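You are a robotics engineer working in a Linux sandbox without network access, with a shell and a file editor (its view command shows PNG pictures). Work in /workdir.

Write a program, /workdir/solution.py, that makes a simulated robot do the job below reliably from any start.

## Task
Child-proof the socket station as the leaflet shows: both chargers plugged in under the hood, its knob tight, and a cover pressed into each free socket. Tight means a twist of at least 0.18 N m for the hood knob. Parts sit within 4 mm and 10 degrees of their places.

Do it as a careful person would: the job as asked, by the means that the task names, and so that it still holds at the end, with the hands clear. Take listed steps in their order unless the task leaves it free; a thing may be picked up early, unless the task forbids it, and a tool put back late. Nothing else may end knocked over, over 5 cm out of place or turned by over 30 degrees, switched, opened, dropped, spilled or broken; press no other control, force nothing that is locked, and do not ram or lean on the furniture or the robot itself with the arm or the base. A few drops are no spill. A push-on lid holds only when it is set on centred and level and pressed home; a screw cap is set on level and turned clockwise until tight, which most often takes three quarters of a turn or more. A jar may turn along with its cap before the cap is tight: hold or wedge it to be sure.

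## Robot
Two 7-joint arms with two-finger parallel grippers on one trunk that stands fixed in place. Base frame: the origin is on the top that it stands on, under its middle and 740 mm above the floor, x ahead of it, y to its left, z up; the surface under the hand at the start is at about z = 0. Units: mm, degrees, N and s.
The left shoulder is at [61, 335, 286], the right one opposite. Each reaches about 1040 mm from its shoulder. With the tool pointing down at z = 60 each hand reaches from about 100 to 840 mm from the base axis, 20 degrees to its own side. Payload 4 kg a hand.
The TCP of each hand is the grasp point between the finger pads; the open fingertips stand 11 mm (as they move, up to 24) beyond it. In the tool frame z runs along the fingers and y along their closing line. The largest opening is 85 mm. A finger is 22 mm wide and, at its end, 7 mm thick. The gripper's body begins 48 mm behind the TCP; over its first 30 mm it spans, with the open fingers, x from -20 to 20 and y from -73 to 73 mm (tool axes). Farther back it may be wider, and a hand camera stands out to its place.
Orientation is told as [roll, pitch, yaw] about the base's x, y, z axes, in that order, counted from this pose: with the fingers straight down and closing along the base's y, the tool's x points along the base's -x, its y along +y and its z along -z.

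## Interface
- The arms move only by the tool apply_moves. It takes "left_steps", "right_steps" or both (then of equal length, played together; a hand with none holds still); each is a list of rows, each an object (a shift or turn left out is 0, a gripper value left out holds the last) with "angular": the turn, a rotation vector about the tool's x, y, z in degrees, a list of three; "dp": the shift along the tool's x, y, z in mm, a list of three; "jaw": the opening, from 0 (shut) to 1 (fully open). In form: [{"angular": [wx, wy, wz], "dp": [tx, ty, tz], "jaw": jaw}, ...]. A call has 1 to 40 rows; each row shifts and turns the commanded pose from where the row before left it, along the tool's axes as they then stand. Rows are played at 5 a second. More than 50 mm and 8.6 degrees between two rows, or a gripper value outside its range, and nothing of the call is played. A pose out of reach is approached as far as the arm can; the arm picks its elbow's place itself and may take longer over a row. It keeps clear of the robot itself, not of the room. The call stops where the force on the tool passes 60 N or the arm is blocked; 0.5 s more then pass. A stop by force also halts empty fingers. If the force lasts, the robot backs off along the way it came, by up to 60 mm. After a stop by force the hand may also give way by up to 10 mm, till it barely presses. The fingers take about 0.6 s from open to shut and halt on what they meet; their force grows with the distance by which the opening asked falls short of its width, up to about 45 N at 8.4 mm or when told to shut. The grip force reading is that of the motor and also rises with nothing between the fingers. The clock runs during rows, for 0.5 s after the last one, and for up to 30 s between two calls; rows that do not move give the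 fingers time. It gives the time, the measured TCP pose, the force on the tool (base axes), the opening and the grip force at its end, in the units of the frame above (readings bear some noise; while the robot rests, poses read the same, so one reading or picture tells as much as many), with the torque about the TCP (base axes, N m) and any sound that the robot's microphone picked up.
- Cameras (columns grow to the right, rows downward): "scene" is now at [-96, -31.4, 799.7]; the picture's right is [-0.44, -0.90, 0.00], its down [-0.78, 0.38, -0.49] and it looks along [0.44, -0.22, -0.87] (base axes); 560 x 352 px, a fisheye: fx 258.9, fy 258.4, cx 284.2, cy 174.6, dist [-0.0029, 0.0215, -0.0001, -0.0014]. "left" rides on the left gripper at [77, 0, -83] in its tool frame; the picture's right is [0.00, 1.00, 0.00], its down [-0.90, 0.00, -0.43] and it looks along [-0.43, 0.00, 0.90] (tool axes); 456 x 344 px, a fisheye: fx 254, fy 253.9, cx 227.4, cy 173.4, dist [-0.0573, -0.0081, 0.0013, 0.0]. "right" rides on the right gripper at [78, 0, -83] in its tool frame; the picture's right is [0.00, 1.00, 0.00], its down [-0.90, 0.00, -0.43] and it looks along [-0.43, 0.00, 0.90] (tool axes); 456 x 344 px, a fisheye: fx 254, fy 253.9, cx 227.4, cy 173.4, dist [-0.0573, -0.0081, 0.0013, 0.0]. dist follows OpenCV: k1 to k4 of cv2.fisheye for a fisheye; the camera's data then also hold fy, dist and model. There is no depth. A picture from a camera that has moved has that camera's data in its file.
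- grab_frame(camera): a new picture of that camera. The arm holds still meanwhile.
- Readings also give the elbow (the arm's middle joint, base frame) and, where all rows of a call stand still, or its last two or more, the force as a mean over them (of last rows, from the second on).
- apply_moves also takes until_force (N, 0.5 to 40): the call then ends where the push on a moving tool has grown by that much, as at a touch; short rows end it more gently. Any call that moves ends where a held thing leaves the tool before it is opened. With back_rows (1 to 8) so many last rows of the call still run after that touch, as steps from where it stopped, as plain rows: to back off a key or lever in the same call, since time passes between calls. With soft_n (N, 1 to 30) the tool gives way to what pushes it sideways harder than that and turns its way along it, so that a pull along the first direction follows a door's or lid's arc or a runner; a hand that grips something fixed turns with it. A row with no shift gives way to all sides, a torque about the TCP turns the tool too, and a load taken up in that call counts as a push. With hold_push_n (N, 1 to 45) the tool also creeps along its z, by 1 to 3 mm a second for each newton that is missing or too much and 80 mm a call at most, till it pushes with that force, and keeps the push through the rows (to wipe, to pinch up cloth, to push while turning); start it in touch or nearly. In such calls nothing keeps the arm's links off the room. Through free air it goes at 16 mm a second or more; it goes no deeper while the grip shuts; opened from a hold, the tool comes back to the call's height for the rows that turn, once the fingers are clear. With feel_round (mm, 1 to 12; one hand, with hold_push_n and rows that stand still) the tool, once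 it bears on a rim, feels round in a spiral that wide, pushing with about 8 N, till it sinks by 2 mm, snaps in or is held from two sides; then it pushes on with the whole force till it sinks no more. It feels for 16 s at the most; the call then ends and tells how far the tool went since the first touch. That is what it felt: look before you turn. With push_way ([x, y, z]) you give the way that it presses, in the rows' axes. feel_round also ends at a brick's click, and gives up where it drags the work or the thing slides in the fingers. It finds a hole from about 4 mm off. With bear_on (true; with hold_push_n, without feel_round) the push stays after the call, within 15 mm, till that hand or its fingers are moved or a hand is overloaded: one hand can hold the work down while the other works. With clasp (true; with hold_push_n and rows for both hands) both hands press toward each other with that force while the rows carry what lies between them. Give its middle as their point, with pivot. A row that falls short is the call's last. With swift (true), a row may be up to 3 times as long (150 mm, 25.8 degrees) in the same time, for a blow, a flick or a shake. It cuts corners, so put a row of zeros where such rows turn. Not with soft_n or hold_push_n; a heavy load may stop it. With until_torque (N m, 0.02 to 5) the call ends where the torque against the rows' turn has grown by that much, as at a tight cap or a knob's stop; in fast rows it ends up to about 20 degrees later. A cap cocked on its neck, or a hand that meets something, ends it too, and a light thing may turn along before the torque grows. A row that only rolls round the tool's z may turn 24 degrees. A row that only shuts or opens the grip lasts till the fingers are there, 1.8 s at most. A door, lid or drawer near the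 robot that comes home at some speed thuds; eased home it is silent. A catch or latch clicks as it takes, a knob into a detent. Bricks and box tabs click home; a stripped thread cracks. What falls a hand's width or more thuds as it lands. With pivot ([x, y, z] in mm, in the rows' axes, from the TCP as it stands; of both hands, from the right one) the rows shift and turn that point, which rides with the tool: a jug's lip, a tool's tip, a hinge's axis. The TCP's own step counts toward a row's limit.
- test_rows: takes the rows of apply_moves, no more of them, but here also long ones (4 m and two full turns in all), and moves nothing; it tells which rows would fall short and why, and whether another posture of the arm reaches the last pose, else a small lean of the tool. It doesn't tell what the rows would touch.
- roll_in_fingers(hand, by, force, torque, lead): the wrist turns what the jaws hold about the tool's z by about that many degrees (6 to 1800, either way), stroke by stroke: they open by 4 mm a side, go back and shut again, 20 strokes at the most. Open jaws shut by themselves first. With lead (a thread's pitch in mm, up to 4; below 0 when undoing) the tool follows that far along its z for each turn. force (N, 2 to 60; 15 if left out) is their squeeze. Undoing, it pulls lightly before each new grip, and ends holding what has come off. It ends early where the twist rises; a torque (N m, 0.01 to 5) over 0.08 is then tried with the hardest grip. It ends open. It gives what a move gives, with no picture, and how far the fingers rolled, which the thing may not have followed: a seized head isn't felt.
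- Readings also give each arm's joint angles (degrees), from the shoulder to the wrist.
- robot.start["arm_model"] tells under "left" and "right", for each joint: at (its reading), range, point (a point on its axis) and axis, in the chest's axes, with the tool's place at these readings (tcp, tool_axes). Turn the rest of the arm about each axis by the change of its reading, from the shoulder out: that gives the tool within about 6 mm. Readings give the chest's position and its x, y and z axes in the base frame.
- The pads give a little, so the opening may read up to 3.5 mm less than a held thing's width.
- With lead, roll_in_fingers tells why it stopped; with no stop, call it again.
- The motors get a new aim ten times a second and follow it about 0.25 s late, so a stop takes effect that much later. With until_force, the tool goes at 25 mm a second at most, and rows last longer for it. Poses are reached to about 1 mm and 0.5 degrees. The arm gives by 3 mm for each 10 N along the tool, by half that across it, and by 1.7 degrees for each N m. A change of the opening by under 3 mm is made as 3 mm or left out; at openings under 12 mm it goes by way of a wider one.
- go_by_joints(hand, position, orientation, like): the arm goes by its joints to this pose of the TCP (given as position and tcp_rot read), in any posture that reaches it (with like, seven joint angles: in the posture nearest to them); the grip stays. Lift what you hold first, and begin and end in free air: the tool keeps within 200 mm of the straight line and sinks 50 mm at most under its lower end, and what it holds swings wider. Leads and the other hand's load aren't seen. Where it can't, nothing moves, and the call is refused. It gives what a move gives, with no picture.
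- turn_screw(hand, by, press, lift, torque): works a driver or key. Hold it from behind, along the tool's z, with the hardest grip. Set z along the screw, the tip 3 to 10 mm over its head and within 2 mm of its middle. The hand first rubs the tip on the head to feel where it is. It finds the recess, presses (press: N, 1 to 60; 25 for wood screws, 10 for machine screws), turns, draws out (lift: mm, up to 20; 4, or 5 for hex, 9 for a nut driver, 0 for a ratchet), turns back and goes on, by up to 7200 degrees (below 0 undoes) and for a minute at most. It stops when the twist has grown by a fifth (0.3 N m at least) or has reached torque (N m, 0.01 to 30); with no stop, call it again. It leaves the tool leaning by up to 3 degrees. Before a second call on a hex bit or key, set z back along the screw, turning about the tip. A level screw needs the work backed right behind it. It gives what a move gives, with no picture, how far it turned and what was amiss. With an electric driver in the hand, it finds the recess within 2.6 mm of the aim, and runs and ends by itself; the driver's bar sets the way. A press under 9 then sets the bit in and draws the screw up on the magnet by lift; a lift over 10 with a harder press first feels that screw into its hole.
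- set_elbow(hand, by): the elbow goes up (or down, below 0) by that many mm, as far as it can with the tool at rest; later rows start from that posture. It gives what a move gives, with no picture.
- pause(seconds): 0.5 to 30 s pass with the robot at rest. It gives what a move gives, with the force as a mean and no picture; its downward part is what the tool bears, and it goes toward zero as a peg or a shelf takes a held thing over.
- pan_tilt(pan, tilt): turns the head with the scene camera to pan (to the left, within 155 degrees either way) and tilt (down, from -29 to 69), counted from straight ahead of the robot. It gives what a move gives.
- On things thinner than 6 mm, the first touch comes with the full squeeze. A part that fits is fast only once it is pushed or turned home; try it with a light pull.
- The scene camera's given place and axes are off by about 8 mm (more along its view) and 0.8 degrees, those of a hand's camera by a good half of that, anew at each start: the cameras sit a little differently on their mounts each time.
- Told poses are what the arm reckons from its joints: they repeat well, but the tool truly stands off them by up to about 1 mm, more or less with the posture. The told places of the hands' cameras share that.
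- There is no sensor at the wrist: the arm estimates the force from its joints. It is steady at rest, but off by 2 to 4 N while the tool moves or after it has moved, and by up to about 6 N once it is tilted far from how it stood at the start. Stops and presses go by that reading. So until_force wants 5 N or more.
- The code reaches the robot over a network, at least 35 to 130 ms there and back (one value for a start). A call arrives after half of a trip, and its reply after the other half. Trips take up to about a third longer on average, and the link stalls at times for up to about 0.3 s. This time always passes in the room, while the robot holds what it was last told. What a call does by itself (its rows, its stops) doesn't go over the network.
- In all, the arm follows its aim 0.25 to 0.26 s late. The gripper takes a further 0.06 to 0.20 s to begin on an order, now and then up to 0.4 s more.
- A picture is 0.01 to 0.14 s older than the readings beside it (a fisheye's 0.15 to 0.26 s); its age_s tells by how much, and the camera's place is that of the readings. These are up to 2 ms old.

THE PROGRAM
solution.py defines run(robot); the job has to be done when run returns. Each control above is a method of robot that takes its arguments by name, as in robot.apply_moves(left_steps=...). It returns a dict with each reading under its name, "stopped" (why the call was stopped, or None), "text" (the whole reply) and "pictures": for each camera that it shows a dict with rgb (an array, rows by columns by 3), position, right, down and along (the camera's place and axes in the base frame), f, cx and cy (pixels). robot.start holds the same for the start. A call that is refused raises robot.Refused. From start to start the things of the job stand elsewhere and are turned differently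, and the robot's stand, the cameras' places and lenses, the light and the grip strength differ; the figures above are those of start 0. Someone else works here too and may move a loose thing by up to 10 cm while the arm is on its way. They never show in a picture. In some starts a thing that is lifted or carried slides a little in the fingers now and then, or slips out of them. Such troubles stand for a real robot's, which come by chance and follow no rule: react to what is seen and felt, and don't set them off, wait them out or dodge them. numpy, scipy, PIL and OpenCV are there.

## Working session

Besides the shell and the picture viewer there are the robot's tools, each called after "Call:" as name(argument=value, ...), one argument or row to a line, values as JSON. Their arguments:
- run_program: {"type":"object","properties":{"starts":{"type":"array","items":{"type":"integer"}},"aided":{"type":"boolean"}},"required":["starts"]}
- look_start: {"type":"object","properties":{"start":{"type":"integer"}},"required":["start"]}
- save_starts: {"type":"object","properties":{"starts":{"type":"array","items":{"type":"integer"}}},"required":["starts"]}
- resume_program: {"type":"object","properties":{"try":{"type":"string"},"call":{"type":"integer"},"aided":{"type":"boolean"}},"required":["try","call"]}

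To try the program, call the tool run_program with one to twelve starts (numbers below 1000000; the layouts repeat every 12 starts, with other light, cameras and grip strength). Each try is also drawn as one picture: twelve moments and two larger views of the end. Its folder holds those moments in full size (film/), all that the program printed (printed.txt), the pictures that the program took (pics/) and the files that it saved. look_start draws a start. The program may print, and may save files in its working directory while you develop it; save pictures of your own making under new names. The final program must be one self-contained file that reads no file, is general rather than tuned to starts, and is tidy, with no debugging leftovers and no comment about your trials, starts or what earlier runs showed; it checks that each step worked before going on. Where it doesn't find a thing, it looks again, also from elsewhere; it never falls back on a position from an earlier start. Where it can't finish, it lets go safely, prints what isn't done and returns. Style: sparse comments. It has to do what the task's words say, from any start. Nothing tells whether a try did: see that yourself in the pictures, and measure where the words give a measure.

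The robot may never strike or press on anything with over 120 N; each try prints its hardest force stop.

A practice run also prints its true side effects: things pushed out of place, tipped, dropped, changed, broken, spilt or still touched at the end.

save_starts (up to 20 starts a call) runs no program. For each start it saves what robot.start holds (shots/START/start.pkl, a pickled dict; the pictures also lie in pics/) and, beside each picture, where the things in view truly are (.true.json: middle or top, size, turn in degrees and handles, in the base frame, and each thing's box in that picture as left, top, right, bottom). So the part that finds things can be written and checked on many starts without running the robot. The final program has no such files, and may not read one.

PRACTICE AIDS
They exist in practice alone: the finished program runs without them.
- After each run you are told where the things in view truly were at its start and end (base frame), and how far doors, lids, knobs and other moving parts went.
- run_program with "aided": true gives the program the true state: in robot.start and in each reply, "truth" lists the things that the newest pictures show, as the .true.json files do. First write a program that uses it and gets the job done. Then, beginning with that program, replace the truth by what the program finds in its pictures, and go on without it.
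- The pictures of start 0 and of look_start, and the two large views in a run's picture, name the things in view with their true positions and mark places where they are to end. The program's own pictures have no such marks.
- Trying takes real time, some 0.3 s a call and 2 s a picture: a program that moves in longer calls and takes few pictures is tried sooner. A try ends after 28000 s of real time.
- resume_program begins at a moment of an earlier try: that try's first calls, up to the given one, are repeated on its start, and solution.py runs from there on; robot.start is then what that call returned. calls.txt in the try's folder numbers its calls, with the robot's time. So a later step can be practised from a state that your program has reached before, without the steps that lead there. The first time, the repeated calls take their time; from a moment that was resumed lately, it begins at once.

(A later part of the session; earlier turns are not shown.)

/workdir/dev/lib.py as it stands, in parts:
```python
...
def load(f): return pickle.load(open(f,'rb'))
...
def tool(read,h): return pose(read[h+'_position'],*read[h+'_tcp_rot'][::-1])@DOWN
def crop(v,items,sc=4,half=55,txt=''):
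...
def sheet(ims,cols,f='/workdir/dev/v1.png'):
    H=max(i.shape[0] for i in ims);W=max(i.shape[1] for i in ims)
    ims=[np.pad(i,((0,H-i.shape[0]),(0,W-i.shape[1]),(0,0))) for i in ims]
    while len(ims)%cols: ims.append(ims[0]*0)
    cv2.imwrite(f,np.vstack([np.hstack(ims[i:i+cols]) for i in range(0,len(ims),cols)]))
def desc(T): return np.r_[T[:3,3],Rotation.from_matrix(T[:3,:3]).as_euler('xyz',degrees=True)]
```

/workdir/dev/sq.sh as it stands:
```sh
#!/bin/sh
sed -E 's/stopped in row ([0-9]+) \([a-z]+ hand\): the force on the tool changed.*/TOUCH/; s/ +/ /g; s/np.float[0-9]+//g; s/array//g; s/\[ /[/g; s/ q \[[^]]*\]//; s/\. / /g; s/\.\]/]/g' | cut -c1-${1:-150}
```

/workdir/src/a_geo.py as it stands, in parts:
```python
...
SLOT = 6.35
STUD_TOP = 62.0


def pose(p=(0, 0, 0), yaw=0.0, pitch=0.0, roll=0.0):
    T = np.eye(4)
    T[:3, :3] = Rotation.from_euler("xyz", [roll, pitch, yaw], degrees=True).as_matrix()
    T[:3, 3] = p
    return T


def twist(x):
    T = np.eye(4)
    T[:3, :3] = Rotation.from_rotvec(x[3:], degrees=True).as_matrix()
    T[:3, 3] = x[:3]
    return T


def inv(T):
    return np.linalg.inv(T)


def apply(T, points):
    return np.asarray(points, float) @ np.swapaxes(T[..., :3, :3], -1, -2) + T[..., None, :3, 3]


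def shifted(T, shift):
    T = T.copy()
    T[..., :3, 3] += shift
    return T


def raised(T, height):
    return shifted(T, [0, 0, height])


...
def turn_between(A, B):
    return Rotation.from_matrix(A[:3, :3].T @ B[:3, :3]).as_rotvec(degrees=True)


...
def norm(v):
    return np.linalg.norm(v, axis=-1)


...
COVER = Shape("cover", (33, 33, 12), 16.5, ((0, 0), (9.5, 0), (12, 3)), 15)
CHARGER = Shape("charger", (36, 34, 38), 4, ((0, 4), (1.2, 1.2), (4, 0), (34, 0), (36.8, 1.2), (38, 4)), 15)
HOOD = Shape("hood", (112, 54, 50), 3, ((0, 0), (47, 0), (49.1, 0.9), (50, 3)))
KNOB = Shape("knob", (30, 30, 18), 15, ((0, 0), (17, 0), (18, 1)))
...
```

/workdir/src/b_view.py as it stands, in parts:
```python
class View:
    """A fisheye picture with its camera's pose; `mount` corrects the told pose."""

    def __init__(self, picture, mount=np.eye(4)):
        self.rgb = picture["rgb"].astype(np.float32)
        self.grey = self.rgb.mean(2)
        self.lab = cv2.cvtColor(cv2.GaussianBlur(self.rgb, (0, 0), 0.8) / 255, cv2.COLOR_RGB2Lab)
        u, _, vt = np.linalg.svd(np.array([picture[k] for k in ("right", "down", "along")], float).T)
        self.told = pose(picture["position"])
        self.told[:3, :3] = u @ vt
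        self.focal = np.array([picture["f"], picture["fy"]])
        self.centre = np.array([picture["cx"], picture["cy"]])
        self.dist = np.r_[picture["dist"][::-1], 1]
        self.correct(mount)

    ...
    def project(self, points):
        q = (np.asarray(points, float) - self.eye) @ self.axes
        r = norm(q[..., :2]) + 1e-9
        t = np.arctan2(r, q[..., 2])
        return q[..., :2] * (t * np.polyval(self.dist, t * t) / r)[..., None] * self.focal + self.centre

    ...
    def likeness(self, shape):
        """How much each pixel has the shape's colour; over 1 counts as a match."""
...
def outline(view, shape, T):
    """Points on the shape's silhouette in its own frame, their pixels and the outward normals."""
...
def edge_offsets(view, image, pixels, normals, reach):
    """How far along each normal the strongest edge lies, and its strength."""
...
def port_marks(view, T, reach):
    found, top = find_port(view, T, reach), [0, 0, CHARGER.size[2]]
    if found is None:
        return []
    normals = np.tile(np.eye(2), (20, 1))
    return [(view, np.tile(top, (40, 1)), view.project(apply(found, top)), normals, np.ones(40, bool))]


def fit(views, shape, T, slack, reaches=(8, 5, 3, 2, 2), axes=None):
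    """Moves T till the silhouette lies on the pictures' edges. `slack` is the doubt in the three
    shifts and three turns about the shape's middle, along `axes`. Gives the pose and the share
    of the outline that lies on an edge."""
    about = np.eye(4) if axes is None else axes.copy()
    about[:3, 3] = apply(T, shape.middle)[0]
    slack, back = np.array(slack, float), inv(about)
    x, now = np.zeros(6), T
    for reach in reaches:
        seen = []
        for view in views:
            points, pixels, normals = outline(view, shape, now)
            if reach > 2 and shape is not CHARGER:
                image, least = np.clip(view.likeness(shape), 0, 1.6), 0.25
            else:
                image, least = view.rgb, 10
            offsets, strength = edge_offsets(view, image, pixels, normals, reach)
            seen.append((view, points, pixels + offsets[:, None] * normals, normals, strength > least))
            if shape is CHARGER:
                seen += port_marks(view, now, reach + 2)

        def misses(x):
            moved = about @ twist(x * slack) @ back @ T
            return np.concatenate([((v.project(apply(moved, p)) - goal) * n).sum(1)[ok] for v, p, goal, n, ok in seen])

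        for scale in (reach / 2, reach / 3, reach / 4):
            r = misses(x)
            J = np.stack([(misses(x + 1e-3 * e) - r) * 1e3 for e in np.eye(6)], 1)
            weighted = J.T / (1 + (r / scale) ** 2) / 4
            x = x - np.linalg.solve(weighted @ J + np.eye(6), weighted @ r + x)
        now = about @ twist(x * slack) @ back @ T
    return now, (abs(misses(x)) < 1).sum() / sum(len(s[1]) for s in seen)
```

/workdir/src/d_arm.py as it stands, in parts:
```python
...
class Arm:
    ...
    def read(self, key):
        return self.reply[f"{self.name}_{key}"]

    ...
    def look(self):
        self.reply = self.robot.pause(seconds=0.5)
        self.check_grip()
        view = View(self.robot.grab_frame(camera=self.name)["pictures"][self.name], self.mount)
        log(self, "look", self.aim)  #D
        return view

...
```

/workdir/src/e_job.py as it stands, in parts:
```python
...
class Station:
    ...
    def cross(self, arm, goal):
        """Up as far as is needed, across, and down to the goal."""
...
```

```bash
cd /workdir && grep -E "   (face [01]|mount|block)" runs/016_start10/printed.txt | dev/sq.sh 130 | head -16; for d in runs/015_start* runs/016_start*; do echo $d $(grep -E "   (mount|block)" $d/printed.txt | dev/sq.sh 200 | sed -E 's/mount \[[^]]*\]/M/; s/ 34 -?0 -?0//g; s/block/B/' | cut -c1-48 | tr '\n' '|'); done | cut -c6-200; cat shots/0/pics/*scene*.true.json | head -c 700
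```

```text
 face 0.77 [270.91 -206.45] 30 8
 face 0.81 [275.07 -212.42] 30 8
 face 0.79 [273.87 -214.03] 30 8
 face 0.8 [271.18 -214.95] 30 8
 face 0.74 [266.72 -211.41] 30 8
 mount [1.27 3.5 -4.94 -0.2 0.09 0.48] [271.05 -210.42 34 0 0 -0.03] 0.24748458074810742
 block 0.68 [271.25 88.81 34 0 0 -0.04] 34 8
 face 0.68 [269.93 83.81] 34 8
 face 0.64 [276.89 88.2 ] 34 8
 face 0.68 [275.99 90.03] 34 8
 face 0.65 [275.1 92.4] 34 8
 face 0.52 [266.75 91.08] 34 8
 mount [-0.67 1.91 2.83 -0.31 -1.08 3.01] [271.31 88.76 34 0 0 -3.01] 0.1883287305802952
 block 0.8 [270.26 -209.96 34 0 0 -2.91] 30 8
015_start1 M [269.98 -210.46 -0.25] 0.08551905232606316| B 0.65 [269.93 88.65 -0.27] 34 8| M [269.79 88.39 -0.01] 0.0991515901445581| B 0.85 [269.52 -210.61 -0.07] 30 8| Bed it found no way there
015_start2 M [269.08 -209.91 -0.64] 0.07642927131844601| B 0.7 [269.13 88.91 -0.66] 34 8| M [270.43 88.6 0.37] 0.10901790943144363| B 0.8 [270.24 -210.66 0.28] 30 8| Bed it found no way there; no
015_start3 M [269.5 -209.8 0.13] 0.08415641128094364| B 0.71 [269.4 89.2 0.09] 34 8| M [270.72 89.69 0.14] 0.13565599230923908| B 0.68 [271.09 -209.63 0.15] 30 8|
015_start4 M [269.32 -210.52 0.44] 0.12897346279537203| B 0.7 [269.54 88.59 0.42] 34 8| M [269.39 88.61 0.14] 0.1257190432335875| B 0.66 [269.89 -210.48 0.27] 30 8|
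015_start5 M [270.46 -210.57 0.71] 0.07824478513661859| B 0.66 [270.58 88.32 0.75] 34 8| M [271.25 89.6 -0.09] 0.07257662313726598| B 0.84 [271.16 -209.75 0.03] 30 8|
015_start6 M [269.79 -209.72 0.93] 0.08723605019282843| B 0.67 [269.18 89.01 0.92] 34 8| M [270.03 87.67 0.91] 0.21389525155539957| B 0.82 [269.73 -211.7 0.93] 30 8|
016_start10 M [271.05 -210.42 -0.03] 0.24748458074810742| B 0.68 [271.25 88.81 -0.04] 34 8| M [271.31 88.76 -3.01] 0.1883287305802952| B 0.8 [270.26 -209.96 -2.91] 30 8|
016_start11 M [270.92 -210.08 0.59] 0.0894946978692488| B 0.71 [270.82 89.13 0.56] 34 8| M [270.23 90.56 -0.18] 0.12335723350372518| B 0.74 [270.41 -209.14 -0.07] 30 8|
016_start12 M [270.51 -210.51 -0.18] 0.0352704795834029| B 0.64 [270.42 88.58 -0.21] 34 8| M [270.57 89.43 -0.07] 0.09135591678807486| B 0.8 [270.7 -209.88 -0.13] 30 8| Bed it found no way there;
016_start13 M [269.37 -210.26 -0.41] 0.11266236077246106| B 0.72 [269.32 88.84 -0.42] 34 8| M [269.97 87.95 0.03] 0.13762437835767494| B 0.86 [270.01 -211.19 -0.05] 30 8|
016_start14 M [269.15 -209.66 -0.15] 0.05231778510477625| B 0.73 [269.49 89.39 -0.16] 34 8| M [268.54 88.37 0.37] 0.14155706196859086| B 0.75 [268.81 -210.82 0.26] 30 8|
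016_start15 M [268.87 -210.95 -0.11] 0.08892353720818846| B 0.74 [269.19 87.96 -0.17] 34 8| M [269.58 88.97 -0.55] 0.12907578736072622| B 0.82 [270.21 -210.54 -0.45] 30 8|
016_start16 M [269.72 -211.19 -0.48] 0.173562808098211| B 0.63 [269.91 87.93 -0.46] 34 8| M [270.4 88.36 0.14] 0.09605866168615762| B 0.85 [270 -210.77 -0 ] 30 8|
016_start17 M [269.68 -211.11 0.28] 0.26981814925464676| B 0.7 [269.55 87.27 0.3 ] 34 8| M [270.4 87.81 0.21] 0.09215411181575917| B 0.81 [270.39 -211.22 0.24] 30 8|
016_start18 M [270.52 -211.12 0.6 ] 0.10208616415453216| B 0.6 [270.57 87.71 0.59] 34 8| M [270.82 89.73 1.17] 0.1475129334193639| B 0.8 [271.55 -209.48 1.08] 30 8|
016_start7 M [269.78 -209.66 0.83] 0.08680353693689824| B 0.62 [270.03 89.23 0.81] 34 8| M [269.44 88.78 -0.04] 0.19998670581429678| B 0.8 [269.32 -210.45 0.07] 30 8|
016_start8 M [267.36 -209.35 -0.71] 0.1013789654071715| B 0.59 [267.86 89.65 -0.73] 34 8| M [269.11 88.87 0.08] 0.0995122066573515| B 0.81 [269.22 -210.21 -0.04] 30 8|
016_start9 M [270.21 -210.67 -0.1 ] 0.1258904170569224| B 0.66 [269.76 88.86 -0.16] 34 8| M [270.06 88.24 -0.21] 0.06226867403540126| B 0.8 [269.94 -211 -0.15] 30 8| Bed it found no way there; no
{"time_s": 0.0, "things": [{"name": "charger hood", "centre": [371.0, 318.0, 25.0], "size": [54.0, 112.0, 50.0], "yaw": -106.0, "tilt": 0, "foot_top_z": [0.0, 50.0], "box": [124, 199, 147, 236]}, {"name": "wall charger", "centre": [343.0, 223.0, 34.0], "size": [36.0, 34.0, 53.0], "yaw": -82.0, "tilt": 0, "foot_top_z": [7.0, 60.0], "box": [150, 205, 166, 220]}, {"name": "wall charger", "centre": [287.0, 215.0, 34.0], "size": [36.0, 34.0, 53.0], "yaw": -82.0, "tilt": 0, "foot_top_z": [7.0, 60.0], "box": [156, 217, 172, 234]}, {"name": "socket cover", "centre": [232.0, 208.0, 21.0], "size": [33.0, 33.0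, 27.0], "yaw": -82.0, "tilt": 0, "foot_top_z": [7.0, 34.0], "box": [166, 236, 177, 247]}, {"n
```

```bash
cd /workdir && python3 - <<'E'
s=open('src/b_view.py').read()
old=s[s.index("def fit(views"):]
new='''def fit(views, shape, T, slack, reaches=(8, 5, 3, 2, 2), axes=None):
    """Moves T till the silhouette lies on the pictures' edges. `slack` is the doubt in the three
    shifts and three turns about the shape's middle, along `axes`. Gives the pose and the share
    of the outline that lies on an edge."""
    about = np.eye(4) if axes is None else axes.copy()
    about[:3, 3] = apply(T, shape.middle)[0]
    slack, back = np.array(slack, float), inv(about)
    x, now = np.zeros(7), T
    for reach in reaches:
        seen = []
        for view in views:
            points, pixels, normals = outline(view, shape, now)
            if reach > 2 and shape is not CHARGER:
                image, least = np.clip(view.likeness(shape), 0, 1.6), 0.25
            else:
                image, least = view.rgb, 10
            offsets, strength = edge_offsets(view, image, pixels, normals, reach)
            seen.append((view, points, pixels + offsets[:, None] * normals, normals, strength > least, EDGE_BLUR))
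            if shape is CHARGER:
                seen += port_marks(view, now, reach + 2)

        def misses(x):
            moved = about @ twist(x[:6] * slack) @ back @ T
            return np.concatenate([((v.project(apply(moved, p)) - goal) * n).sum(1)[ok] + blur * x[6]
                                   for v, p, goal, n, ok, blur in seen])

        for scale in (reach / 2, reach / 3, reach / 4):
            r = misses(x)
            J = np.stack([(misses(x + 1e-3 * e) - r) * 1e3 for e in np.eye(7)], 1)
            weighted = J.T / (1 + (r / scale) ** 2) / 4
            x = x - np.linalg.solve(weighted @ J + np.eye(7), weighted @ r + x)
        now = about @ twist(x[:6] * slack) @ back @ T
    return now, (abs(misses(x)) < 1).sum() / sum(len(s[1]) for s in seen)
'''
s=s.replace(old,new).replace("normals, np.ones(40, bool))]","normals, np.ones(40, bool), 0)]")
open('src/b_view.py','w').write(s)
s=open('src/a_geo.py').read()
s=s.replace("STUD_TOP = 62.0\n","STUD_TOP = 62.0\nEDGE_BLUR = 0.6\n")
open('src/a_geo.py','w').write(s)
E
cat > dev/t5.py <<'E'
exec(open('/workdir/dev/lib.py').read())
import time
SH={s.name:s for s in (COVER,CHARGER,HOOD,KNOB)}
def tr(d,sh,T):
    c=apply(T,[0,0,(sh.size[2]-sh.blades)/2])[0]
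    t=min([t for t in d['truth'] if sh.name in t['name'].split()[-1]],key=lambda t:norm(np.array(t['centre'])-c))
    return np.array(t['centre'])-c,t
def inhand(v,sh,tl,H,sl):
    best=None
    for dz,dx in [(0,0),(5,0),(10,0),(15,0),(3,5),(3,-5)]:
        T0=shifted(tl@H,tl[:3,0]*dx-[0,0,dz])
        T,s=fit([v],sh,T0,(4,0.5,6,0,5,0),(8,5,3),axes=tl)
        if best is None or s>best[1]+0.03: best=T,s
    T=best[0]
    T0=shifted(T,-tl[:3,0]*0)
    return T,best[1]
rows=[]
for run in sorted(glob.glob('/workdir/runs/01[56]_*')):
    ref=None
    for f in sorted(glob.glob(run+'/p*.pkl')):
        d=load(f)
        if not d['held']: ref=None; continue
        h=d['cam']; name,H=d['held'][h]; sh=SH[name]; tl=tool(d['read'],h); v=View(d['pic'],d['mount'][h])
        if ref is None: ref=(H,tr(d,sh,tl@H)[0]); n=0
        n+=1
        if n!=3: continue
        H=ref[0]
        e,t=tr(d,sh,tl@H)
        T,s=inhand(v,sh,tl,H,None)
        D=(T-tl@H)[:3,3]@tl[:3,:3]
        c=apply(tl@H,sh.middle)[0]; ray=(c-v.eye)/norm(c-v.eye); mv=apply(T,sh.middle)[0]-c
        rows.append((run[-7:]+f[-8:-4],name,*(e@tl[:3,:3])[[0,2]],t['tilt'],*D[[0,2]],turn_between(tl,T@inv(H))[1],s,norm(np.cross(mv,ray)),mv@ray))
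pickle.dump(rows,open('/tmp/rows.pkl','wb'))
for name in SH:
    R=[r for r in rows if r[1]==name]; A=np.array([r[2:] for r in R]); sl=(abs(A[:,1]+.3)>1.8)|(A[:,2]>1)
    print(name,len(R),'unslid mean',A[~sl].mean(0),'\n   sd',A[~sl].std(0),'\n   max',abs(A[~sl]).max(0),'minsup',A[~sl][:,6].min())
    for r,k in zip(R,sl):
        if k or r[9]>1: print('  ',r[0],np.array(r[2:]))
E
time python3 dev/t5.py
```

```text
cover 92 unslid mean [-0.3  -0.03  0.06 -0.91  0.77 -1.61  0.75  0.79  1.06] 
   sd [0.87 0.5  0.23 1.03 0.91 1.28 0.09 0.46 1.11] 
   max [2.11 1.38 1.   3.33 2.8  4.31 0.97 3.09 4.05] minsup 0.5544554455445545
   _start1p051 [-0.04  0.    0.    0.5   0.96 -1.2   0.84  1.17  0.41]
   _start2p051 [ 0.62 -0.37  0.   -0.09  2.04 -2.04  0.97  1.65  1.52]
   _start3p034 [-1.27  4.65  0.   -0.81  4.26 -0.68  0.84  1.96  3.85]
   _start4p034 [-0.19 -0.63  0.   -1.61  0.07 -2.17  0.62  1.11  0.89]
   _start4p046 [-0.61 -0.24  0.   -2.34  1.03 -2.46  0.84  1.2   2.01]
   _start5p034 [-1.4  -0.65  0.   -2.22  0.96 -2.52  0.73  1.47  1.93]
   _start5p040 [-1.43  0.65  0.   -1.1   0.01  0.5   0.75  1.38  0.65]
   start11p033 [-0.33 -0.44  0.    0.85  0.29 -2.29  0.69  1.07 -0.41]
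   start11p039 [ 0.09  0.4   1.    0.03  2.16 -2.2   0.71  1.46  1.59]
   start12p051 [-0.32  4.09  0.   -1.28  5.74 -2.56  0.87  2.83  5.21]
   start12p063 [ 0.42  4.52  0.    1.19  3.58 -0.34  0.84  3.12  2.24]
   start15p045 [-2.2   1.73  2.   -2.12  1.82 -2.13  0.85  0.51  2.57]
   start15p057 [ 0.56  0.4   0.    0.75  1.11 -3.48  0.75  1.62  0.2 ]
   start16p033 [-0.55 -0.24  0.   -0.69 -0.59  0.19  0.67  1.02 -0.06]
   start17p033 [-1.11  0.18  0.   -2.99  1.36 -2.74  0.63  1.43  2.73]
   start17p039 [-0.76  0.58  0.   -2.77  2.21 -0.17  0.83  1.19  3.37]
   start17p045 [-0.7  -0.33  0.   -1.88  0.21  0.04  0.72  1.5   1.25]
   start17p057 [-1.84 -0.29  0.   -3.24  2.44 -3.76  0.89  1.32  3.67]
   start17p063 [ 0.59  1.38  1.    1.68  2.49 -1.72  0.86  3.09  1.01]
   start18p040 [-1.48  0.45  0.   -1.45  1.37 -0.89  0.75  1.1   1.89]
   _start7p039 [ 1.13  0.52  0.    1.28  0.6  -1.04  0.62  1.52 -0.31]
   _start7p057 [ 0.63 -0.07  0.    0.11  1.38 -1.09  0.8   1.12  0.94]
   _start9p045 [-1.37 -0.3   0.   -1.31 -0.26 -2.05  0.74  1.07  0.5 ]
   _start9p051 [-0.24  0.63  0.   -1.23 -0.25 -0.    0.73  1.29  0.49]
   _start9p057 [-1.21 -0.17  0.   -0.81 -0.78  0.73  0.73  1.39 -0.12]
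   _start9p068 [-1.13  0.52  0.   -1.92  0.22  0.02  0.73  1.6   1.28]
charger 34 unslid mean [ 0.24 -0.14  0.    0.31  1.01  1.09  0.81  1.24  0.83] 
   sd [1.02 0.42 0.   0.73 0.61 0.32 0.07 0.44 0.47] 
   max [2.28 0.71 0.   1.52 2.37 1.73 0.9  2.21 1.59] minsup 0.6910994764397905
   _start1p021 [ 0.96 -0.2   0.    0.6   1.24  1.73  0.73  1.12  0.99]
   _start1p027 [1.2  0.5  0.   0.27 1.57 1.58 0.75 1.12 1.41]
   _start2p021 [ 0.76 -0.3   0.    0.61  1.31  1.36  0.75  1.5   0.89]
   _start2p027 [0.43 0.3  0.   0.55 1.51 1.27 0.74 1.66 1.06]
   _start3p022 [-0.55  5.5   0.    0.22  6.07  0.24  0.88  3.91  4.67]
   _start4p022 [ 0.5  -0.4   0.   -0.1   1.46  0.66  0.9   1.59  1.32]
   _start4p028 [ 0.79 -0.4   0.    0.22  0.9   0.66  0.89  1.13  0.7 ]
   _start5p022 [ 0.34 -0.1   0.    1.05  2.25  1.08  0.88  1.91  1.4 ]
   _start5p028 [ 0.12 -0.4   0.    1.52  1.44  1.19  0.85  1.77  0.48]
   _start6p021 [ 0.87 -0.7   0.    1.19  0.28  1.    0.75  1.39 -0.24]
   _start6p027 [-0.04 -0.3   0.    0.82  0.1   0.91  0.69  1.05 -0.2 ]
   start11p027 [-1.58 -0.6   0.   -1.25  0.82  1.08  0.85  1.28  1.59]
   start12p027 [-0.19  4.5   0.    0.43  5.13  1.62  0.87  3.12  4.1 ]
   start13p021 [ 1.06 13.3   5.    1.95 13.48  6.07  0.82  8.25 10.86]
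   start14p021 [ 1.45 -0.39  0.    0.2   0.88  0.99  0.88  1.31  0.74]
   start14p027 [ 1.89 -0.19  0.    0.11  1.53  0.75  0.88  1.42  1.26]
   start15p021 [ 2.08 -0.6   0.    0.85  1.31  1.3   0.9   1.64  0.73]
   start15p027 [1.49 0.4  0.   0.95 1.52 1.13 0.9  1.74 0.82]
   start16p021 [-0.11 -0.6   0.    0.53  1.07  1.32  0.77  1.39  0.78]
   start16p027 [0.63 0.51 0.   0.72 1.06 0.89 0.79 1.38 0.56]
   start17p021 [ 0.83 -0.2   0.    1.12  1.82  1.15  0.79  1.84  0.97]
   start17p027 [0.88 0.49 0.   1.35 2.37 1.65 0.83 2.21 1.37]
   start18p022 [0.18 0.2  0.   1.19 1.   0.92 0.82 1.32 0.23]
   _start9p027 [-1.03 -0.4   0.   -1.13  0.66  1.21  0.72  1.27  1.48]
hood 16 unslid mean [ 0.34 -0.06  0.13  0.61 -0.57  0.2   0.9   0.52 -0.76] 
   sd [0.94 0.37 0.34 0.43 0.51 0.19 0.05 0.35 0.62] 
   max [2.54 0.9  1.   1.3  1.48 0.54 0.98 1.33 1.87] minsup 0.775
   start15p069 [0.97 2.72 0.   0.45 1.94 0.08 0.95 1.54 1.37]
   start17p069 [-0.52 -0.9   1.   -0.19  0.49  0.39  0.94  1.33  0.6 ]
   start18p070 [-0.03  0.1   0.    1.14 -0.62  0.22  0.94  1.1  -1.08]
knob 11 unslid mean [-0.84 -0.26  0.   -1.12  1.15 -1.63  0.74  0.8   1.44] 
   sd [0.7  0.57 0.   0.85 0.72 0.83 0.07 0.42 0.98] 
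   max [2.11 1.8  0.   2.36 2.47 3.33 0.85 1.37 2.85] minsup 0.6057692307692307
   _start4p079 [ 0.11 -0.4   0.   -1.77  1.37 -1.86  0.68  1.04  1.95]
   _start5p075 [-1.77  0.2   0.   -2.05  1.54 -1.39  0.77  1.19  2.34]
   start12p082 [-0.9  -1.8   0.   -2.36  1.2  -1.21  0.61  1.31  2.27]
   start15p075 [-0.91 -0.2   0.   -2.2   1.29 -2.2   0.72  1.37  2.1 ]
   _start8p077 [ 0.07 -0.3   0.   -0.1   1.49 -2.03  0.73  1.21  1.05]
real	0m9.088s
user	0m8.589s
sys	0m0.746s
```

```bash
cd /workdir && cat > dev/t5.py <<'E'
exec(open('/workdir/dev/lib.py').read())
SH={s.name:s for s in (COVER,CHARGER,HOOD,KNOB)}
def tr(d,sh,T):
    c=apply(T,[0,0,(sh.size[2]-sh.blades)/2])[0]
    t=min([t for t in d['truth'] if sh.name in t['name'].split()[-1]],key=lambda t:norm(np.array(t['centre'])-c))
    return np.array(t['centre'])-c,t
def inhand(v,sh,tl,H,drops):
    fits=[fit([v],sh,raised(tl@H,-dz),(0.7,0.5,5,0,0.7 if sh.round else 4,0),(8,5,3),axes=tl) for dz in drops]
    T,s=max(fits,key=lambda f:f[1])
    return inv(tl)@T,s
rows=[]
for run in sorted(glob.glob('/workdir/runs/01[56]_*')):
    ref=None
    for f in sorted(glob.glob(run+'/p*.pkl')):
        d=load(f)
        if not d['held']: ref=None; continue
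        h=d['cam']; name,H=d['held'][h]; sh=SH[name]; tl=tool(d['read'],h); v=View(d['pic'],d['mount'][h])
        if ref is None: ref=(H,inhand(v,sh,tl,H,(0,))[0]); n=0
        n+=1
        if n!=3: continue
        H=ref[0]
        e,t=tr(d,sh,tl@H)
        T,s=inhand(v,sh,tl,H,(0,5,10,15))
        N=T@inv(ref[1])@H
        D=apply(N,sh.middle)[0]-apply(H,sh.middle)[0]
        rows.append((run[-7:]+f[-8:-4],name,*(e@tl[:3,:3])[[0,2]],t['tilt'],*D,turn_between(np.eye(4),N@inv(H))[1],s))
for name in SH:
    R=[r for r in rows if r[1]==name]; A=np.array([r[2:] for r in R]); sl=(abs(A[:,1]+.3)>1.6)|(A[:,2]>1)
    print(name,len(R),'unslid mean',A[~sl].mean(0),'\n   sd',A[~sl].std(0),'\n   max',abs(A[~sl]).max(0),'minsup',A[~sl][:,7].min())
    for r,k in zip(R,sl):
        if k or norm(np.array(r[5:8]))>1.8: print('  ',r[0],np.array(r[2:]))
E
time python3 dev/t5.py
```

```text
cover 92 unslid mean [-0.31 -0.05  0.05 -0.33 -0.16 -0.42  0.03  0.75] 
   sd [0.87 0.48 0.21 0.81 0.62 1.37 0.12 0.09] 
   max [2.11 1.35 1.   3.03 1.52 3.73 0.34 0.94] minsup 0.5346534653465347
   _start1p033 [ 0.41 -1.27  0.   -1.72 -0.3   1.17 -0.07  0.65]
   _start2p045 [-0.08  0.41  0.    0.07 -0.41 -1.96  0.11  0.8 ]
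   _start2p051 [ 0.62 -0.37  0.    0.54  0.88  1.51 -0.13  0.94]
   _start2p057 [ 0.57  0.36  0.   -1.51 -0.6   1.91 -0.16  0.8 ]
   _start2p063 [ 0.8   0.29  0.   -1.7  -0.5   1.59 -0.15  0.82]
   _start3p034 [-1.27  4.65  0.    0.19 -0.53  2.07  0.23  0.84]
   _start3p040 [-1.69 -0.47  0.   -1.57 -0.58  1.8  -0.09  0.69]
   _start3p052 [-1.44  0.1   0.    0.54 -0.65 -1.92  0.3   0.87]
   _start4p046 [-0.61 -0.24  0.   -0.26 -0.48 -2.42  0.11  0.8 ]
   _start4p052 [-0.61  0.64  0.   -0.18 -0.55 -1.71  0.16  0.92]
   _start5p040 [-1.43  0.65  0.   -0.08  1.52 -2.04  0.25  0.73]
   _start6p039 [ 0.43 -1.35  0.    0.45 -0.58 -1.74  0.17  0.71]
   _start6p051 [-0.12 -0.28  0.    0.72 -0.36 -2.09 -0.02  0.61]
   start12p033 [-1.19  0.48  1.   -1.62  0.18  1.68 -0.05  0.69]
   start12p051 [-0.32  4.09  0.   -1.16  1.74  5.74 -0.12  0.84]
   start12p057 [-1.32  0.13  0.   -3.03 -0.31  3.32 -0.03  0.71]
   start12p063 [ 0.42  4.52  0.    0.32 -0.6   4.26  0.03  0.86]
   start14p045 [-0.55 -0.65  0.    0.66 -0.78 -2.07  0.11  0.83]
   start15p033 [-1.55 -0.15  0.   -0.16 -0.96 -2.17  0.19  0.8 ]
   start15p039 [-1.97 -0.51  0.   -1.55 -1.34 -0.09 -0.03  0.67]
   start15p045 [-2.2   1.73  2.    0.39 -1.   -2.18  0.04  0.83]
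   start15p051 [-1.78  0.69  1.    0.4  -1.05 -2.8   0.24  0.76]
   start16p033 [-0.55 -0.24  0.    0.2  -0.48 -2.42  0.15  0.69]
   start16p063 [ 0.18 -0.49  0.   -1.51 -0.23  1.4  -0.07  0.89]
   start17p045 [-0.7  -0.33  0.   -0.38 -0.03 -2.15  0.32  0.72]
   start17p051 [-0.71  0.46  0.    0.27 -0.03 -1.93  0.34  0.83]
   start17p063 [ 0.59  1.38  1.    0.51 -0.09  3.63 -0.02  0.87]
   start18p034 [-1.89  0.21  0.   -1.57  0.88  1.05 -0.04  0.65]
   start18p046 [-1.03 -0.4   0.   -1.58  0.44  1.18 -0.02  0.61]
   start18p064 [-0.01 -0.21  1.   -2.46  0.77  3.73  0.    0.79]
   _start7p051 [ 0.71 -0.46  0.    1.51 -0.38 -1.74 -0.03  0.89]
   _start8p035 [ 0.14  0.62  0.   -1.09 -1.02  1.21 -0.13  0.57]
   _start8p053 [ 1.15  0.42  0.   -1.54  0.68  1.93 -0.05  0.7 ]
   _start8p065 [ 0.55  0.19  0.    0.83  1.   -1.31  0.21  0.84]
   _start9p045 [-1.37 -0.3   0.   -0.14 -0.4  -1.91 -0.06  0.73]
   _start9p051 [-0.24  0.63  0.    0.11 -0.16 -2.97  0.17  0.72]
   _start9p068 [-1.13  0.52  0.   -0.03  0.33 -2.59  0.17  0.76]
charger 34 unslid mean [ 0.24 -0.14  0.    0.04  0.24  0.75  0.16  0.82] 
   sd [1.02 0.42 0.   0.2  0.81 1.03 0.86 0.06] 
   max [2.28 0.71 0.   0.45 1.32 2.81 1.88 0.91] minsup 0.7171717171717171
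   _start3p022 [-0.55  5.5   0.    0.22  0.41  5.73 -0.27  0.88]
   _start4p022 [ 0.5  -0.4   0.   -0.23  1.25  1.37  0.1   0.91]
   _start5p022 [ 0.34 -0.1   0.    0.28 -1.32  2.25  1.5   0.86]
   _start5p028 [ 0.12 -0.4   0.    0.33 -1.2   2.52  1.78  0.85]
   start12p027 [-0.19  4.5   0.    0.18 -1.09  4.59 -0.62  0.88]
   start13p021 [ 1.06 13.3   5.    0.15  0.77 13.23  4.9   0.83]
   start15p027 [1.49 0.4  0.   0.2  0.97 1.97 1.25 0.9 ]
   start17p021 [ 0.83 -0.2   0.    0.03  0.13  2.54  1.88  0.81]
   start17p027 [0.88 0.49 0.   0.2  0.04 2.81 1.71 0.85]
hood 16 unslid mean [ 0.34 -0.06  0.13  0.12  0.    0.06 -0.33  0.91] 
   sd [0.94 0.37 0.34 0.44 0.25 0.43 0.26 0.06] 
   max [2.54 0.9  1.   0.93 0.47 0.77 0.75 0.98] minsup 0.785
   start15p069 [ 0.97  2.72  0.    0.3  -0.02  2.78 -0.28  0.96]
knob 11 unslid mean [-0.84 -0.26  0.   -0.38 -0.13  0.18 -0.01  0.73] 
   sd [0.7  0.57 0.   0.21 0.56 0.8  0.03 0.07] 
   max [2.11 1.8  0.   0.73 1.41 1.6  0.06 0.85] minsup 0.6132075471698113
   start12p082 [-0.9  -1.8   0.   -0.73  1.41 -1.24 -0.01  0.61]
real	0m8.193s
user	0m8.138s
sys	0m0.537s
```

```bash
cd /workdir && cat > dev/t6.py <<'E'
exec(open('/workdir/dev/lib.py').read())
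SH={s.name:s for s in (COVER,CHARGER,HOOD,KNOB)}
ims=[]
for run,n in (('016_start12',57),('016_start9',51),('015_start3',34),('016_start13',21)):
    H=None
    for k in (n-2,n-1,n):
        d=load(f'/workdir/runs/{run}/p{k:03d}.pkl'); h=d['cam']; name,H=d['held'][h]; sh=SH[name]; tl=tool(d['read'],h); v=View(d['pic'],d['mount'][h])
        T,s=fit([v],sh,tl@H,(0.7,0.5,5,0,0.7,0),(8,5,3),axes=tl)
        ims.append(crop(v,[(sh,tl@H),(sh,T)],3,52 if sh is COVER else 52,f'{run} {k}'))
sheet([ims[i] for i in (0,1,2,3,4,5,6,7,8,9,10,11)],6)
E
python3 dev/t6.py
```

```text
(no output)
```

View /workdir/dev/v1.png

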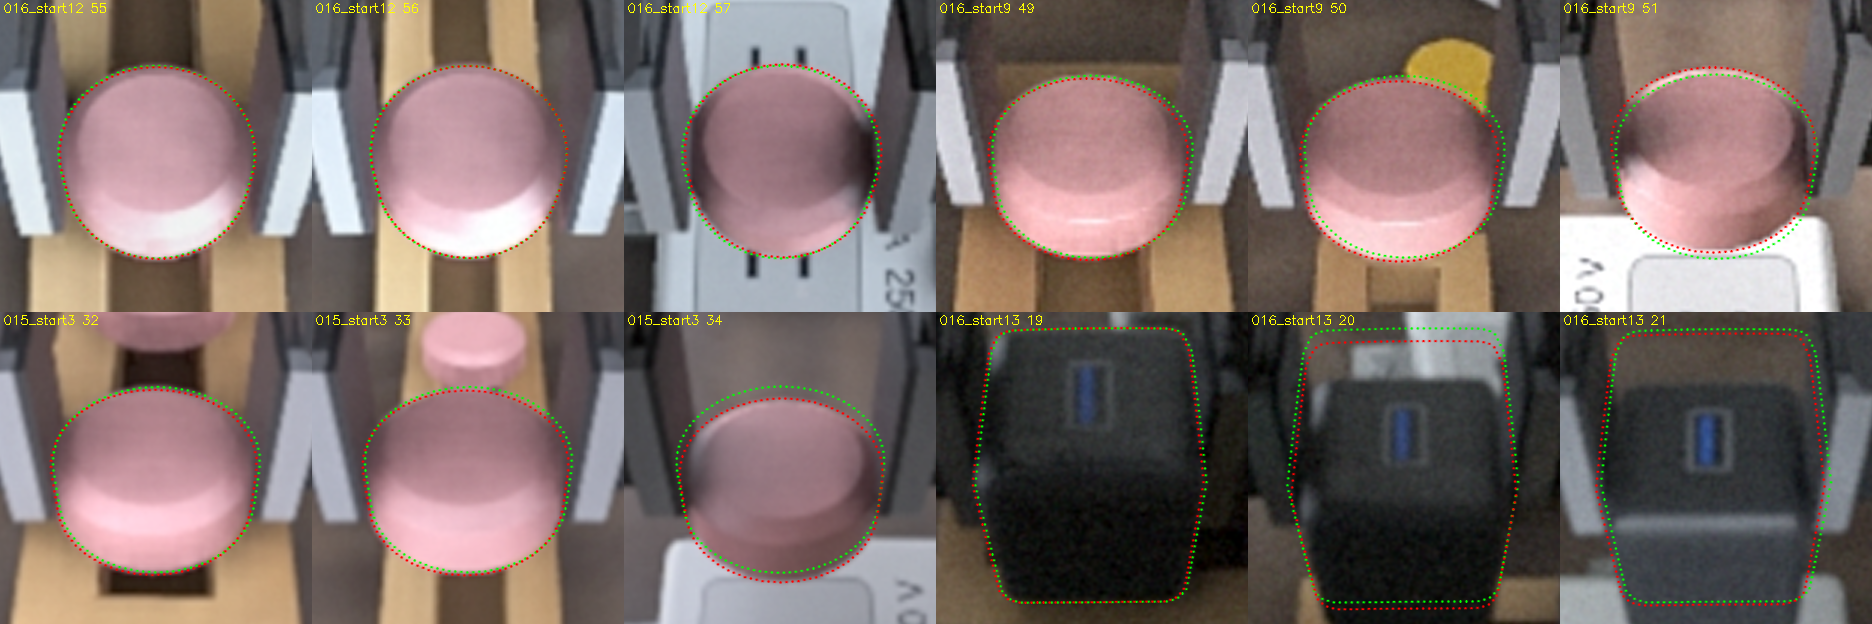

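```bash
cd /workdir && cat > dev/t7.py <<'E'
exec(open('/workdir/dev/lib.py').read())
for k in (5,6,7,20,30,49,50,51,57):
    d=load(f'/workdir/runs/016_start9/p{k:03d}.pkl'); h=d['cam']
    if h=='scene': continue
    tl=tool(d['read'],h); v=View(d['pic'])
    print(k,h,desc(inv(tl)@v.told),d['pic']['right'],d['pic']['along'],d['pic']['position'],d['read'][h+'_tcp_rot'],d['pic']['cx'],d['pic']['f'],d['pic']['age_s'])
print({k:v for k,v in d['pic'].items() if k!='rgb'})
E
python3 dev/t7.py
```

```text
5 left [ 77.11   0.9  -82.24 -25.42   0.02  89.98] [-1. -0.  0.] [-0.    0.01 -1.  ] [ 270.8 -188.3  262.6] [0.0, 24.8, 90.0] 227.4 254.0 0.233
6 left [ 77.34  -0.99 -82.44 -25.45  -0.1   89.91] [0.25 0.97 0.  ] [ 0.42 -0.11 -0.9 ] [ 194.9 -188.4  249.9] [0.1, -0.1, -14.8] 227.4 254.0 0.253
7 left [ 76.77   0.78 -82.46 -25.46   0.04  89.95] [-0.87 -0.5   0.01] [-0.22  0.37 -0.9 ] [310.8  23.8 240.7] [0.3, 0.1, 119.9] 227.4 254.0 0.236
20 left [ 76.11  -0.19 -82.57 -25.55  -0.08  90.  ] [ 0.98 -0.18 -0.  ] [-0.08 -0.42 -0.9 ] [413.  264.5 200.8] [-0.1, 0.1, -100.5] 227.4 254.0 0.26
30 left [ 77.23   0.83 -82.56 -25.47   0.09  89.92] [-0.91 -0.42  0.  ] [-0.14  0.3  -0.94] [ 256.9 -424.6  138.4] [0.0, 6.1, 115.0] 227.4 254.0 0.248
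49 right [ 77.24   0.54 -83.43 -25.57   0.03  89.95] [-0.21 -0.98 -0.  ] [-0.51  0.11 -0.85] [319.  205.1 123.4] [-0.2, -6.0, 168.0] 227.4 254.0 0.246
50 right [ 77.67   0.62 -83.43 -25.53   0.12  89.93] [-0.21 -0.98  0.  ] [-0.51  0.11 -0.85] [319.7 204.6 182.8] [0.0, -5.9, 167.9] 227.4 254.0 0.25
51 right [ 75.8    0.57 -83.39 -25.5   -0.11  89.91] [ 1.   -0.   -0.01] [-0.01 -0.52 -0.85] [241.7 138.8 190.5] [-0.4, -6.0, -90.1] 227.4 254.0 0.225
57 right [ 76.37   0.63 -83.49 -25.55  -0.04  89.92] [ 1.   -0.01 -0.01] [-0.01 -0.52 -0.85] [301.8 139.6 189.8] [-0.4, -6.1, -90.4] 227.4 254.0 0.238
{'position': array([301.8, 139.6, 189.8]), 'right': array([ 1.  , -0.01, -0.01]), 'down': array([-0.  , -0.85,  0.52]), 'along': array([-0.01, -0.52, -0.85]), 'f': 254.0, 'cx': 227.4, 'cy': 173.4, 'fy': 253.9, 'dist': array([-0.06, -0.01,  0.  ,  0.  ]), 'model': 'fisheye', 'age_s': 0.238}
```

```bash
cd /workdir && cat > dev/t7.py <<'E'
exec(open('/workdir/dev/lib.py').read())
for run in sorted(glob.glob('/workdir/runs/016_*'))[:7]:
  D=[load(f) for f in sorted(glob.glob(run+'/p*.pkl'))]
  for h in ('left','right'):
    A=[];y=[]
    for d in D:
        if d['cam']!=h: continue
        tl=tool(d['read'],h); A.append(np.c_[tl[:3,:3],np.eye(3)]); y.append(d['pic']['position']-tl[:3,3])
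    A=np.vstack(A);y=np.concatenate(y); x=np.linalg.lstsq(A,y,rcond=None)[0]
    print(run[-7:],h,len(y)//3,x,(A@x-y).reshape(-1,3).std(0))
d=load('/workdir/runs/016_start9/p057.pkl'); print(d['pic']['right'].tolist(),d['pic']['dist'].tolist(),d['pic']['position'].tolist())
E
python3 dev/t7.py
```

```text
start10 left 6 [ 76.94   0.   -83.28   0.43  -0.72  -0.65] [0.17 0.16 0.22]
start10 right 14 [ 76.83   0.03 -82.41   0.6    0.17   1.04] [0.14 0.13 0.16]
start11 left 38 [ 76.79   0.02 -82.87   0.5    0.47  -0.23] [0.16 0.17 0.14]
start11 right 34 [ 76.86   0.09 -82.86  -0.39   0.73   0.56] [0.16 0.16 0.11]
start12 left 39 [ 76.88   0.06 -82.86   0.44  -0.36  -0.21] [0.15 0.13 0.16]
start12 right 40 [ 76.85  -0.01 -82.86   0.58   0.36   0.55] [0.14 0.18 0.18]
start13 left 6 [ 76.81   0.06 -83.08  -0.78  -0.04  -0.56] [0.07 0.04 0.07]
start13 right 13 [ 76.8   -0.01 -82.83  -0.27  -0.87   0.63] [0.17 0.17 0.17]
start14 left 24 [ 76.93  -0.   -82.91  -0.86   0.19  -0.54] [0.16 0.17 0.16]
start14 right 48 [ 76.86   0.01 -83.26  -0.45  -0.8    0.25] [0.17 0.13 0.17]
start15 left 24 [ 76.92   0.03 -82.94  -0.85  -0.13  -0.52] [0.18 0.17 0.13]
start15 right 50 [ 76.88   0.01 -82.88  -0.03  -1.02   0.7 ] [0.14 0.16 0.11]
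start16 left 24 [ 76.92  -0.05 -82.88  -0.52  -0.25  -0.25] [0.14 0.17 0.18]
start16 right 50 [ 76.84   0.02 -83.23   0.06  -0.55   0.13] [0.17 0.18 0.15]
[1.0, -0.0064, -0.0078] [-0.0573, -0.0081, 0.0013, 0.0] [301.8, 139.6, 189.8]
```

```bash
cd /workdir && python3 - <<'E'
s=open('src/b_view.py').read()
s=s.replace('''    """A fisheye picture with its camera's pose; `mount` corrects the told pose."""

    def __init__(self, picture, mount=np.eye(4)):''','''    """A fisheye picture with its camera's pose. A hand's camera is tied to the `tool` pose as it
    reads, and `mount` corrects how it sits there."""

    def __init__(self, picture, tool=None, mount=np.eye(4)):''')
s=s.replace('''self.told = pose(picture["position"])''','''self.told = pose(picture["position"] if tool is None else apply(tool, HAND_CAMERA)[0])''')
open('src/b_view.py','w').write(s)
s=open('src/a_geo.py').read()
s=s.replace("EDGE_BLUR = 0.6\n","EDGE_BLUR = 0.6\nHAND_CAMERA = np.array([77.0, 0.0, -83.0])\n")
open('src/a_geo.py','w').write(s)
s=open('src/d_arm.py').read()
s=s.replace('["pictures"][self.name], self.mount)','["pictures"][self.name], self.measured, self.mount)')
open('src/d_arm.py','w').write(s)
E
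sed -i "s/v=View(d\['pic'\],d\['mount'\]\[h\])/v=View(d['pic'],tl,d['mount'][h])/" dev/t5.py; python3 dev/t5.py
```

```text
cover 92 unslid mean [-0.31 -0.05  0.05 -0.31  0.07 -0.01  0.03  0.75] 
   sd [0.87 0.48 0.21 0.94 0.27 1.35 0.11 0.09] 
   max [2.11 1.35 1.   3.02 0.73 3.6  0.3  0.95] minsup 0.5544554455445545
   _start1p039 [-0.57 -0.66  0.   -1.62 -0.16  1.25 -0.1   0.61]
   _start2p039 [-0.22  0.08  0.   -1.47 -0.01  1.55 -0.1   0.69]
   _start2p057 [ 0.57  0.36  0.   -1.47  0.53  2.32 -0.16  0.84]
   _start2p063 [ 0.8   0.29  0.   -0.95  0.35  1.94 -0.12  0.83]
   _start3p034 [-1.27  4.65  0.    0.94  0.13  1.97  0.2   0.83]
   _start3p040 [-1.69 -0.47  0.   -1.55  0.03  1.35 -0.09  0.68]
   _start4p034 [-0.19 -0.63  0.   -1.64 -0.07  1.5  -0.06  0.63]
   _start4p040 [-0.4  -0.74  0.   -1.69 -0.32  1.61 -0.07  0.61]
   _start5p034 [-1.4  -0.65  0.   -1.74  0.17  1.42 -0.08  0.73]
   _start6p051 [-0.12 -0.28  0.    1.69 -0.15 -2.12 -0.04  0.6 ]
   _start6p063 [-0.15 -0.36  0.   -2.65  0.24  3.6   0.02  0.68]
   start11p063 [-1.38  0.8   0.    0.67 -0.29 -1.75  0.15  0.8 ]
   start12p045 [-0.57  0.27  0.    0.54  0.3  -1.72  0.21  0.82]
   start12p051 [-0.32  4.09  0.   -0.53  0.93  5.18 -0.1   0.88]
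   start12p057 [-1.32  0.13  0.   -3.02 -0.03  3.51 -0.02  0.7 ]
   start12p063 [ 0.42  4.52  0.    0.26 -0.21  4.04  0.03  0.86]
   start14p063 [ 0.58 -0.54  0.   -1.63  0.53  3.06 -0.11  0.91]
   start15p039 [-1.97 -0.51  0.   -1.43 -0.52  0.98 -0.05  0.68]
   start15p045 [-2.2   1.73  2.    0.58  0.   -1.    0.06  0.84]
   start15p051 [-1.78  0.69  1.    1.23 -0.08 -2.39  0.23  0.81]
   start16p057 [ 0.19  0.02  0.   -1.65  0.29  2.22 -0.03  0.86]
   start17p057 [-1.84 -0.29  0.   -1.45  0.73  2.69 -0.14  0.84]
   start17p063 [ 0.59  1.38  1.    1.34 -0.46  1.04  0.07  0.86]
   start18p064 [-0.01 -0.21  1.   -1.12  0.26  1.52 -0.    0.77]
   _start7p051 [ 0.71 -0.46  0.    1.4   0.22 -2.2  -0.02  0.89]
   _start8p035 [ 0.14  0.62  0.   -1.54  0.16  1.78 -0.14  0.6 ]
   _start8p053 [ 1.15  0.42  0.   -1.69  0.22  1.35 -0.05  0.7 ]
   _start8p059 [ 0.21  0.27  0.    0.59  0.02 -1.71 -0.02  0.77]
   _start8p065 [ 0.55  0.19  0.    0.58  0.06 -1.79  0.19  0.84]
   _start9p045 [-1.37 -0.3   0.   -2.85  0.34  3.17 -0.09  0.74]
charger 34 unslid mean [ 0.24 -0.14  0.   -0.03 -0.02  0.32 -0.06  0.83] 
   sd [1.02 0.42 0.   0.14 0.15 0.46 0.79 0.07] 
   max [2.28 0.71 0.   0.42 0.34 1.18 1.39 0.92] minsup 0.6748768472906403
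   _start3p022 [-0.55  5.5   0.   -0.05 -0.41  5.72 -0.14  0.88]
   start12p027 [-0.19  4.5   0.    0.07 -0.06  4.33 -0.56  0.9 ]
   start13p021 [ 1.06 13.3   5.   -0.11 -0.3  12.66  4.32  0.83]
hood 16 unslid mean [ 0.34 -0.06  0.13  0.32 -0.04  0.05 -0.34  0.91] 
   sd [0.94 0.37 0.34 0.36 0.1  0.28 0.27 0.06] 
   max [2.54 0.9  1.   0.88 0.27 0.52 0.75 0.98] minsup 0.765
   start15p069 [ 0.97  2.72  0.    0.67 -0.03  2.75 -0.36  0.96]
knob 11 unslid mean [-0.84 -0.26  0.   -0.44 -0.11  0.2  -0.02  0.73] 
   sd [0.7  0.57 0.   0.24 0.32 0.7  0.04 0.07] 
   max [2.11 1.8  0.   0.8  0.73 1.34 0.08 0.83] minsup 0.5700934579439252
```

```bash
cd /workdir && sed -i 's/(0.7,0.5,5,0,0.7 if sh.round else 4,0)/(0.1,0.3,5,0,0,0) if sh.round else (0.7,0.3,5,0,4,0)/; s/>1.8: print/>1.3: print/' dev/t5.py; python3 dev/t5.py | head -24
```

```text
cover 92 unslid mean [-0.31 -0.05  0.05 -0.25  0.04 -0.11 -0.    0.75] 
   sd [0.87 0.48 0.21 0.98 0.2  1.44 0.   0.09] 
   max [2.11 1.35 1.   3.17 0.57 4.07 0.   0.97] minsup 0.5247524752475248
   _start1p039 [-0.57 -0.66  0.   -1.62 -0.14  1.25 -0.    0.61]
   _start1p051 [-0.04  0.    0.    1.   -0.55 -1.71 -0.    0.83]
   _start2p039 [-0.22  0.08  0.   -1.54 -0.05  1.64  0.    0.71]
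   _start2p057 [ 0.57  0.36  0.   -0.99  0.39  1.57  0.    0.8 ]
   _start2p063 [ 0.8   0.29  0.   -1.59  0.21  2.81 -0.    0.85]
   _start3p034 [-1.27  4.65  0.    0.    0.12  3.29 -0.    0.83]
   _start3p046 [-1.79  0.19  0.    1.05  0.14 -1.94 -0.    0.83]
   _start3p064 [ 0.32  0.33  0.   -0.99 -0.15  1.11  0.    0.61]
   _start4p040 [-0.4  -0.74  0.   -1.55 -0.25  1.39  0.    0.61]
   _start4p052 [-0.61  0.64  0.    2.06  0.13 -3.55 -0.    0.88]
   _start5p034 [-1.4  -0.65  0.   -1.6   0.06  1.28 -0.    0.73]
   _start6p039 [ 0.43 -1.35  0.    0.51  0.04 -1.5   0.    0.67]
   _start6p045 [ 0.89 -0.6   0.    1.05 -0.19 -1.88 -0.    0.61]
   _start6p063 [-0.15 -0.36  0.   -1.51  0.18  1.95 -0.    0.69]
   start11p039 [ 0.09  0.4   1.    1.07  0.1  -1.35 -0.    0.72]
   start11p057 [-1.55  0.53  0.   -1.1  -0.3   0.65 -0.    0.64]
   start11p063 [-1.38  0.8   0.    1.02 -0.2  -2.27  0.    0.8 ]
   start12p033 [-1.19  0.48  1.   -1.57 -0.1   1.99 -0.    0.7 ]
   start12p051 [-0.32  4.09  0.   -1.03  0.55  5.96  0.    0.84]
   start12p057 [-1.32  0.13  0.   -3.17 -0.04  3.67 -0.    0.71]
   start12p063 [ 0.42  4.52  0.    0.01 -0.15  4.42  0.    0.86]
```

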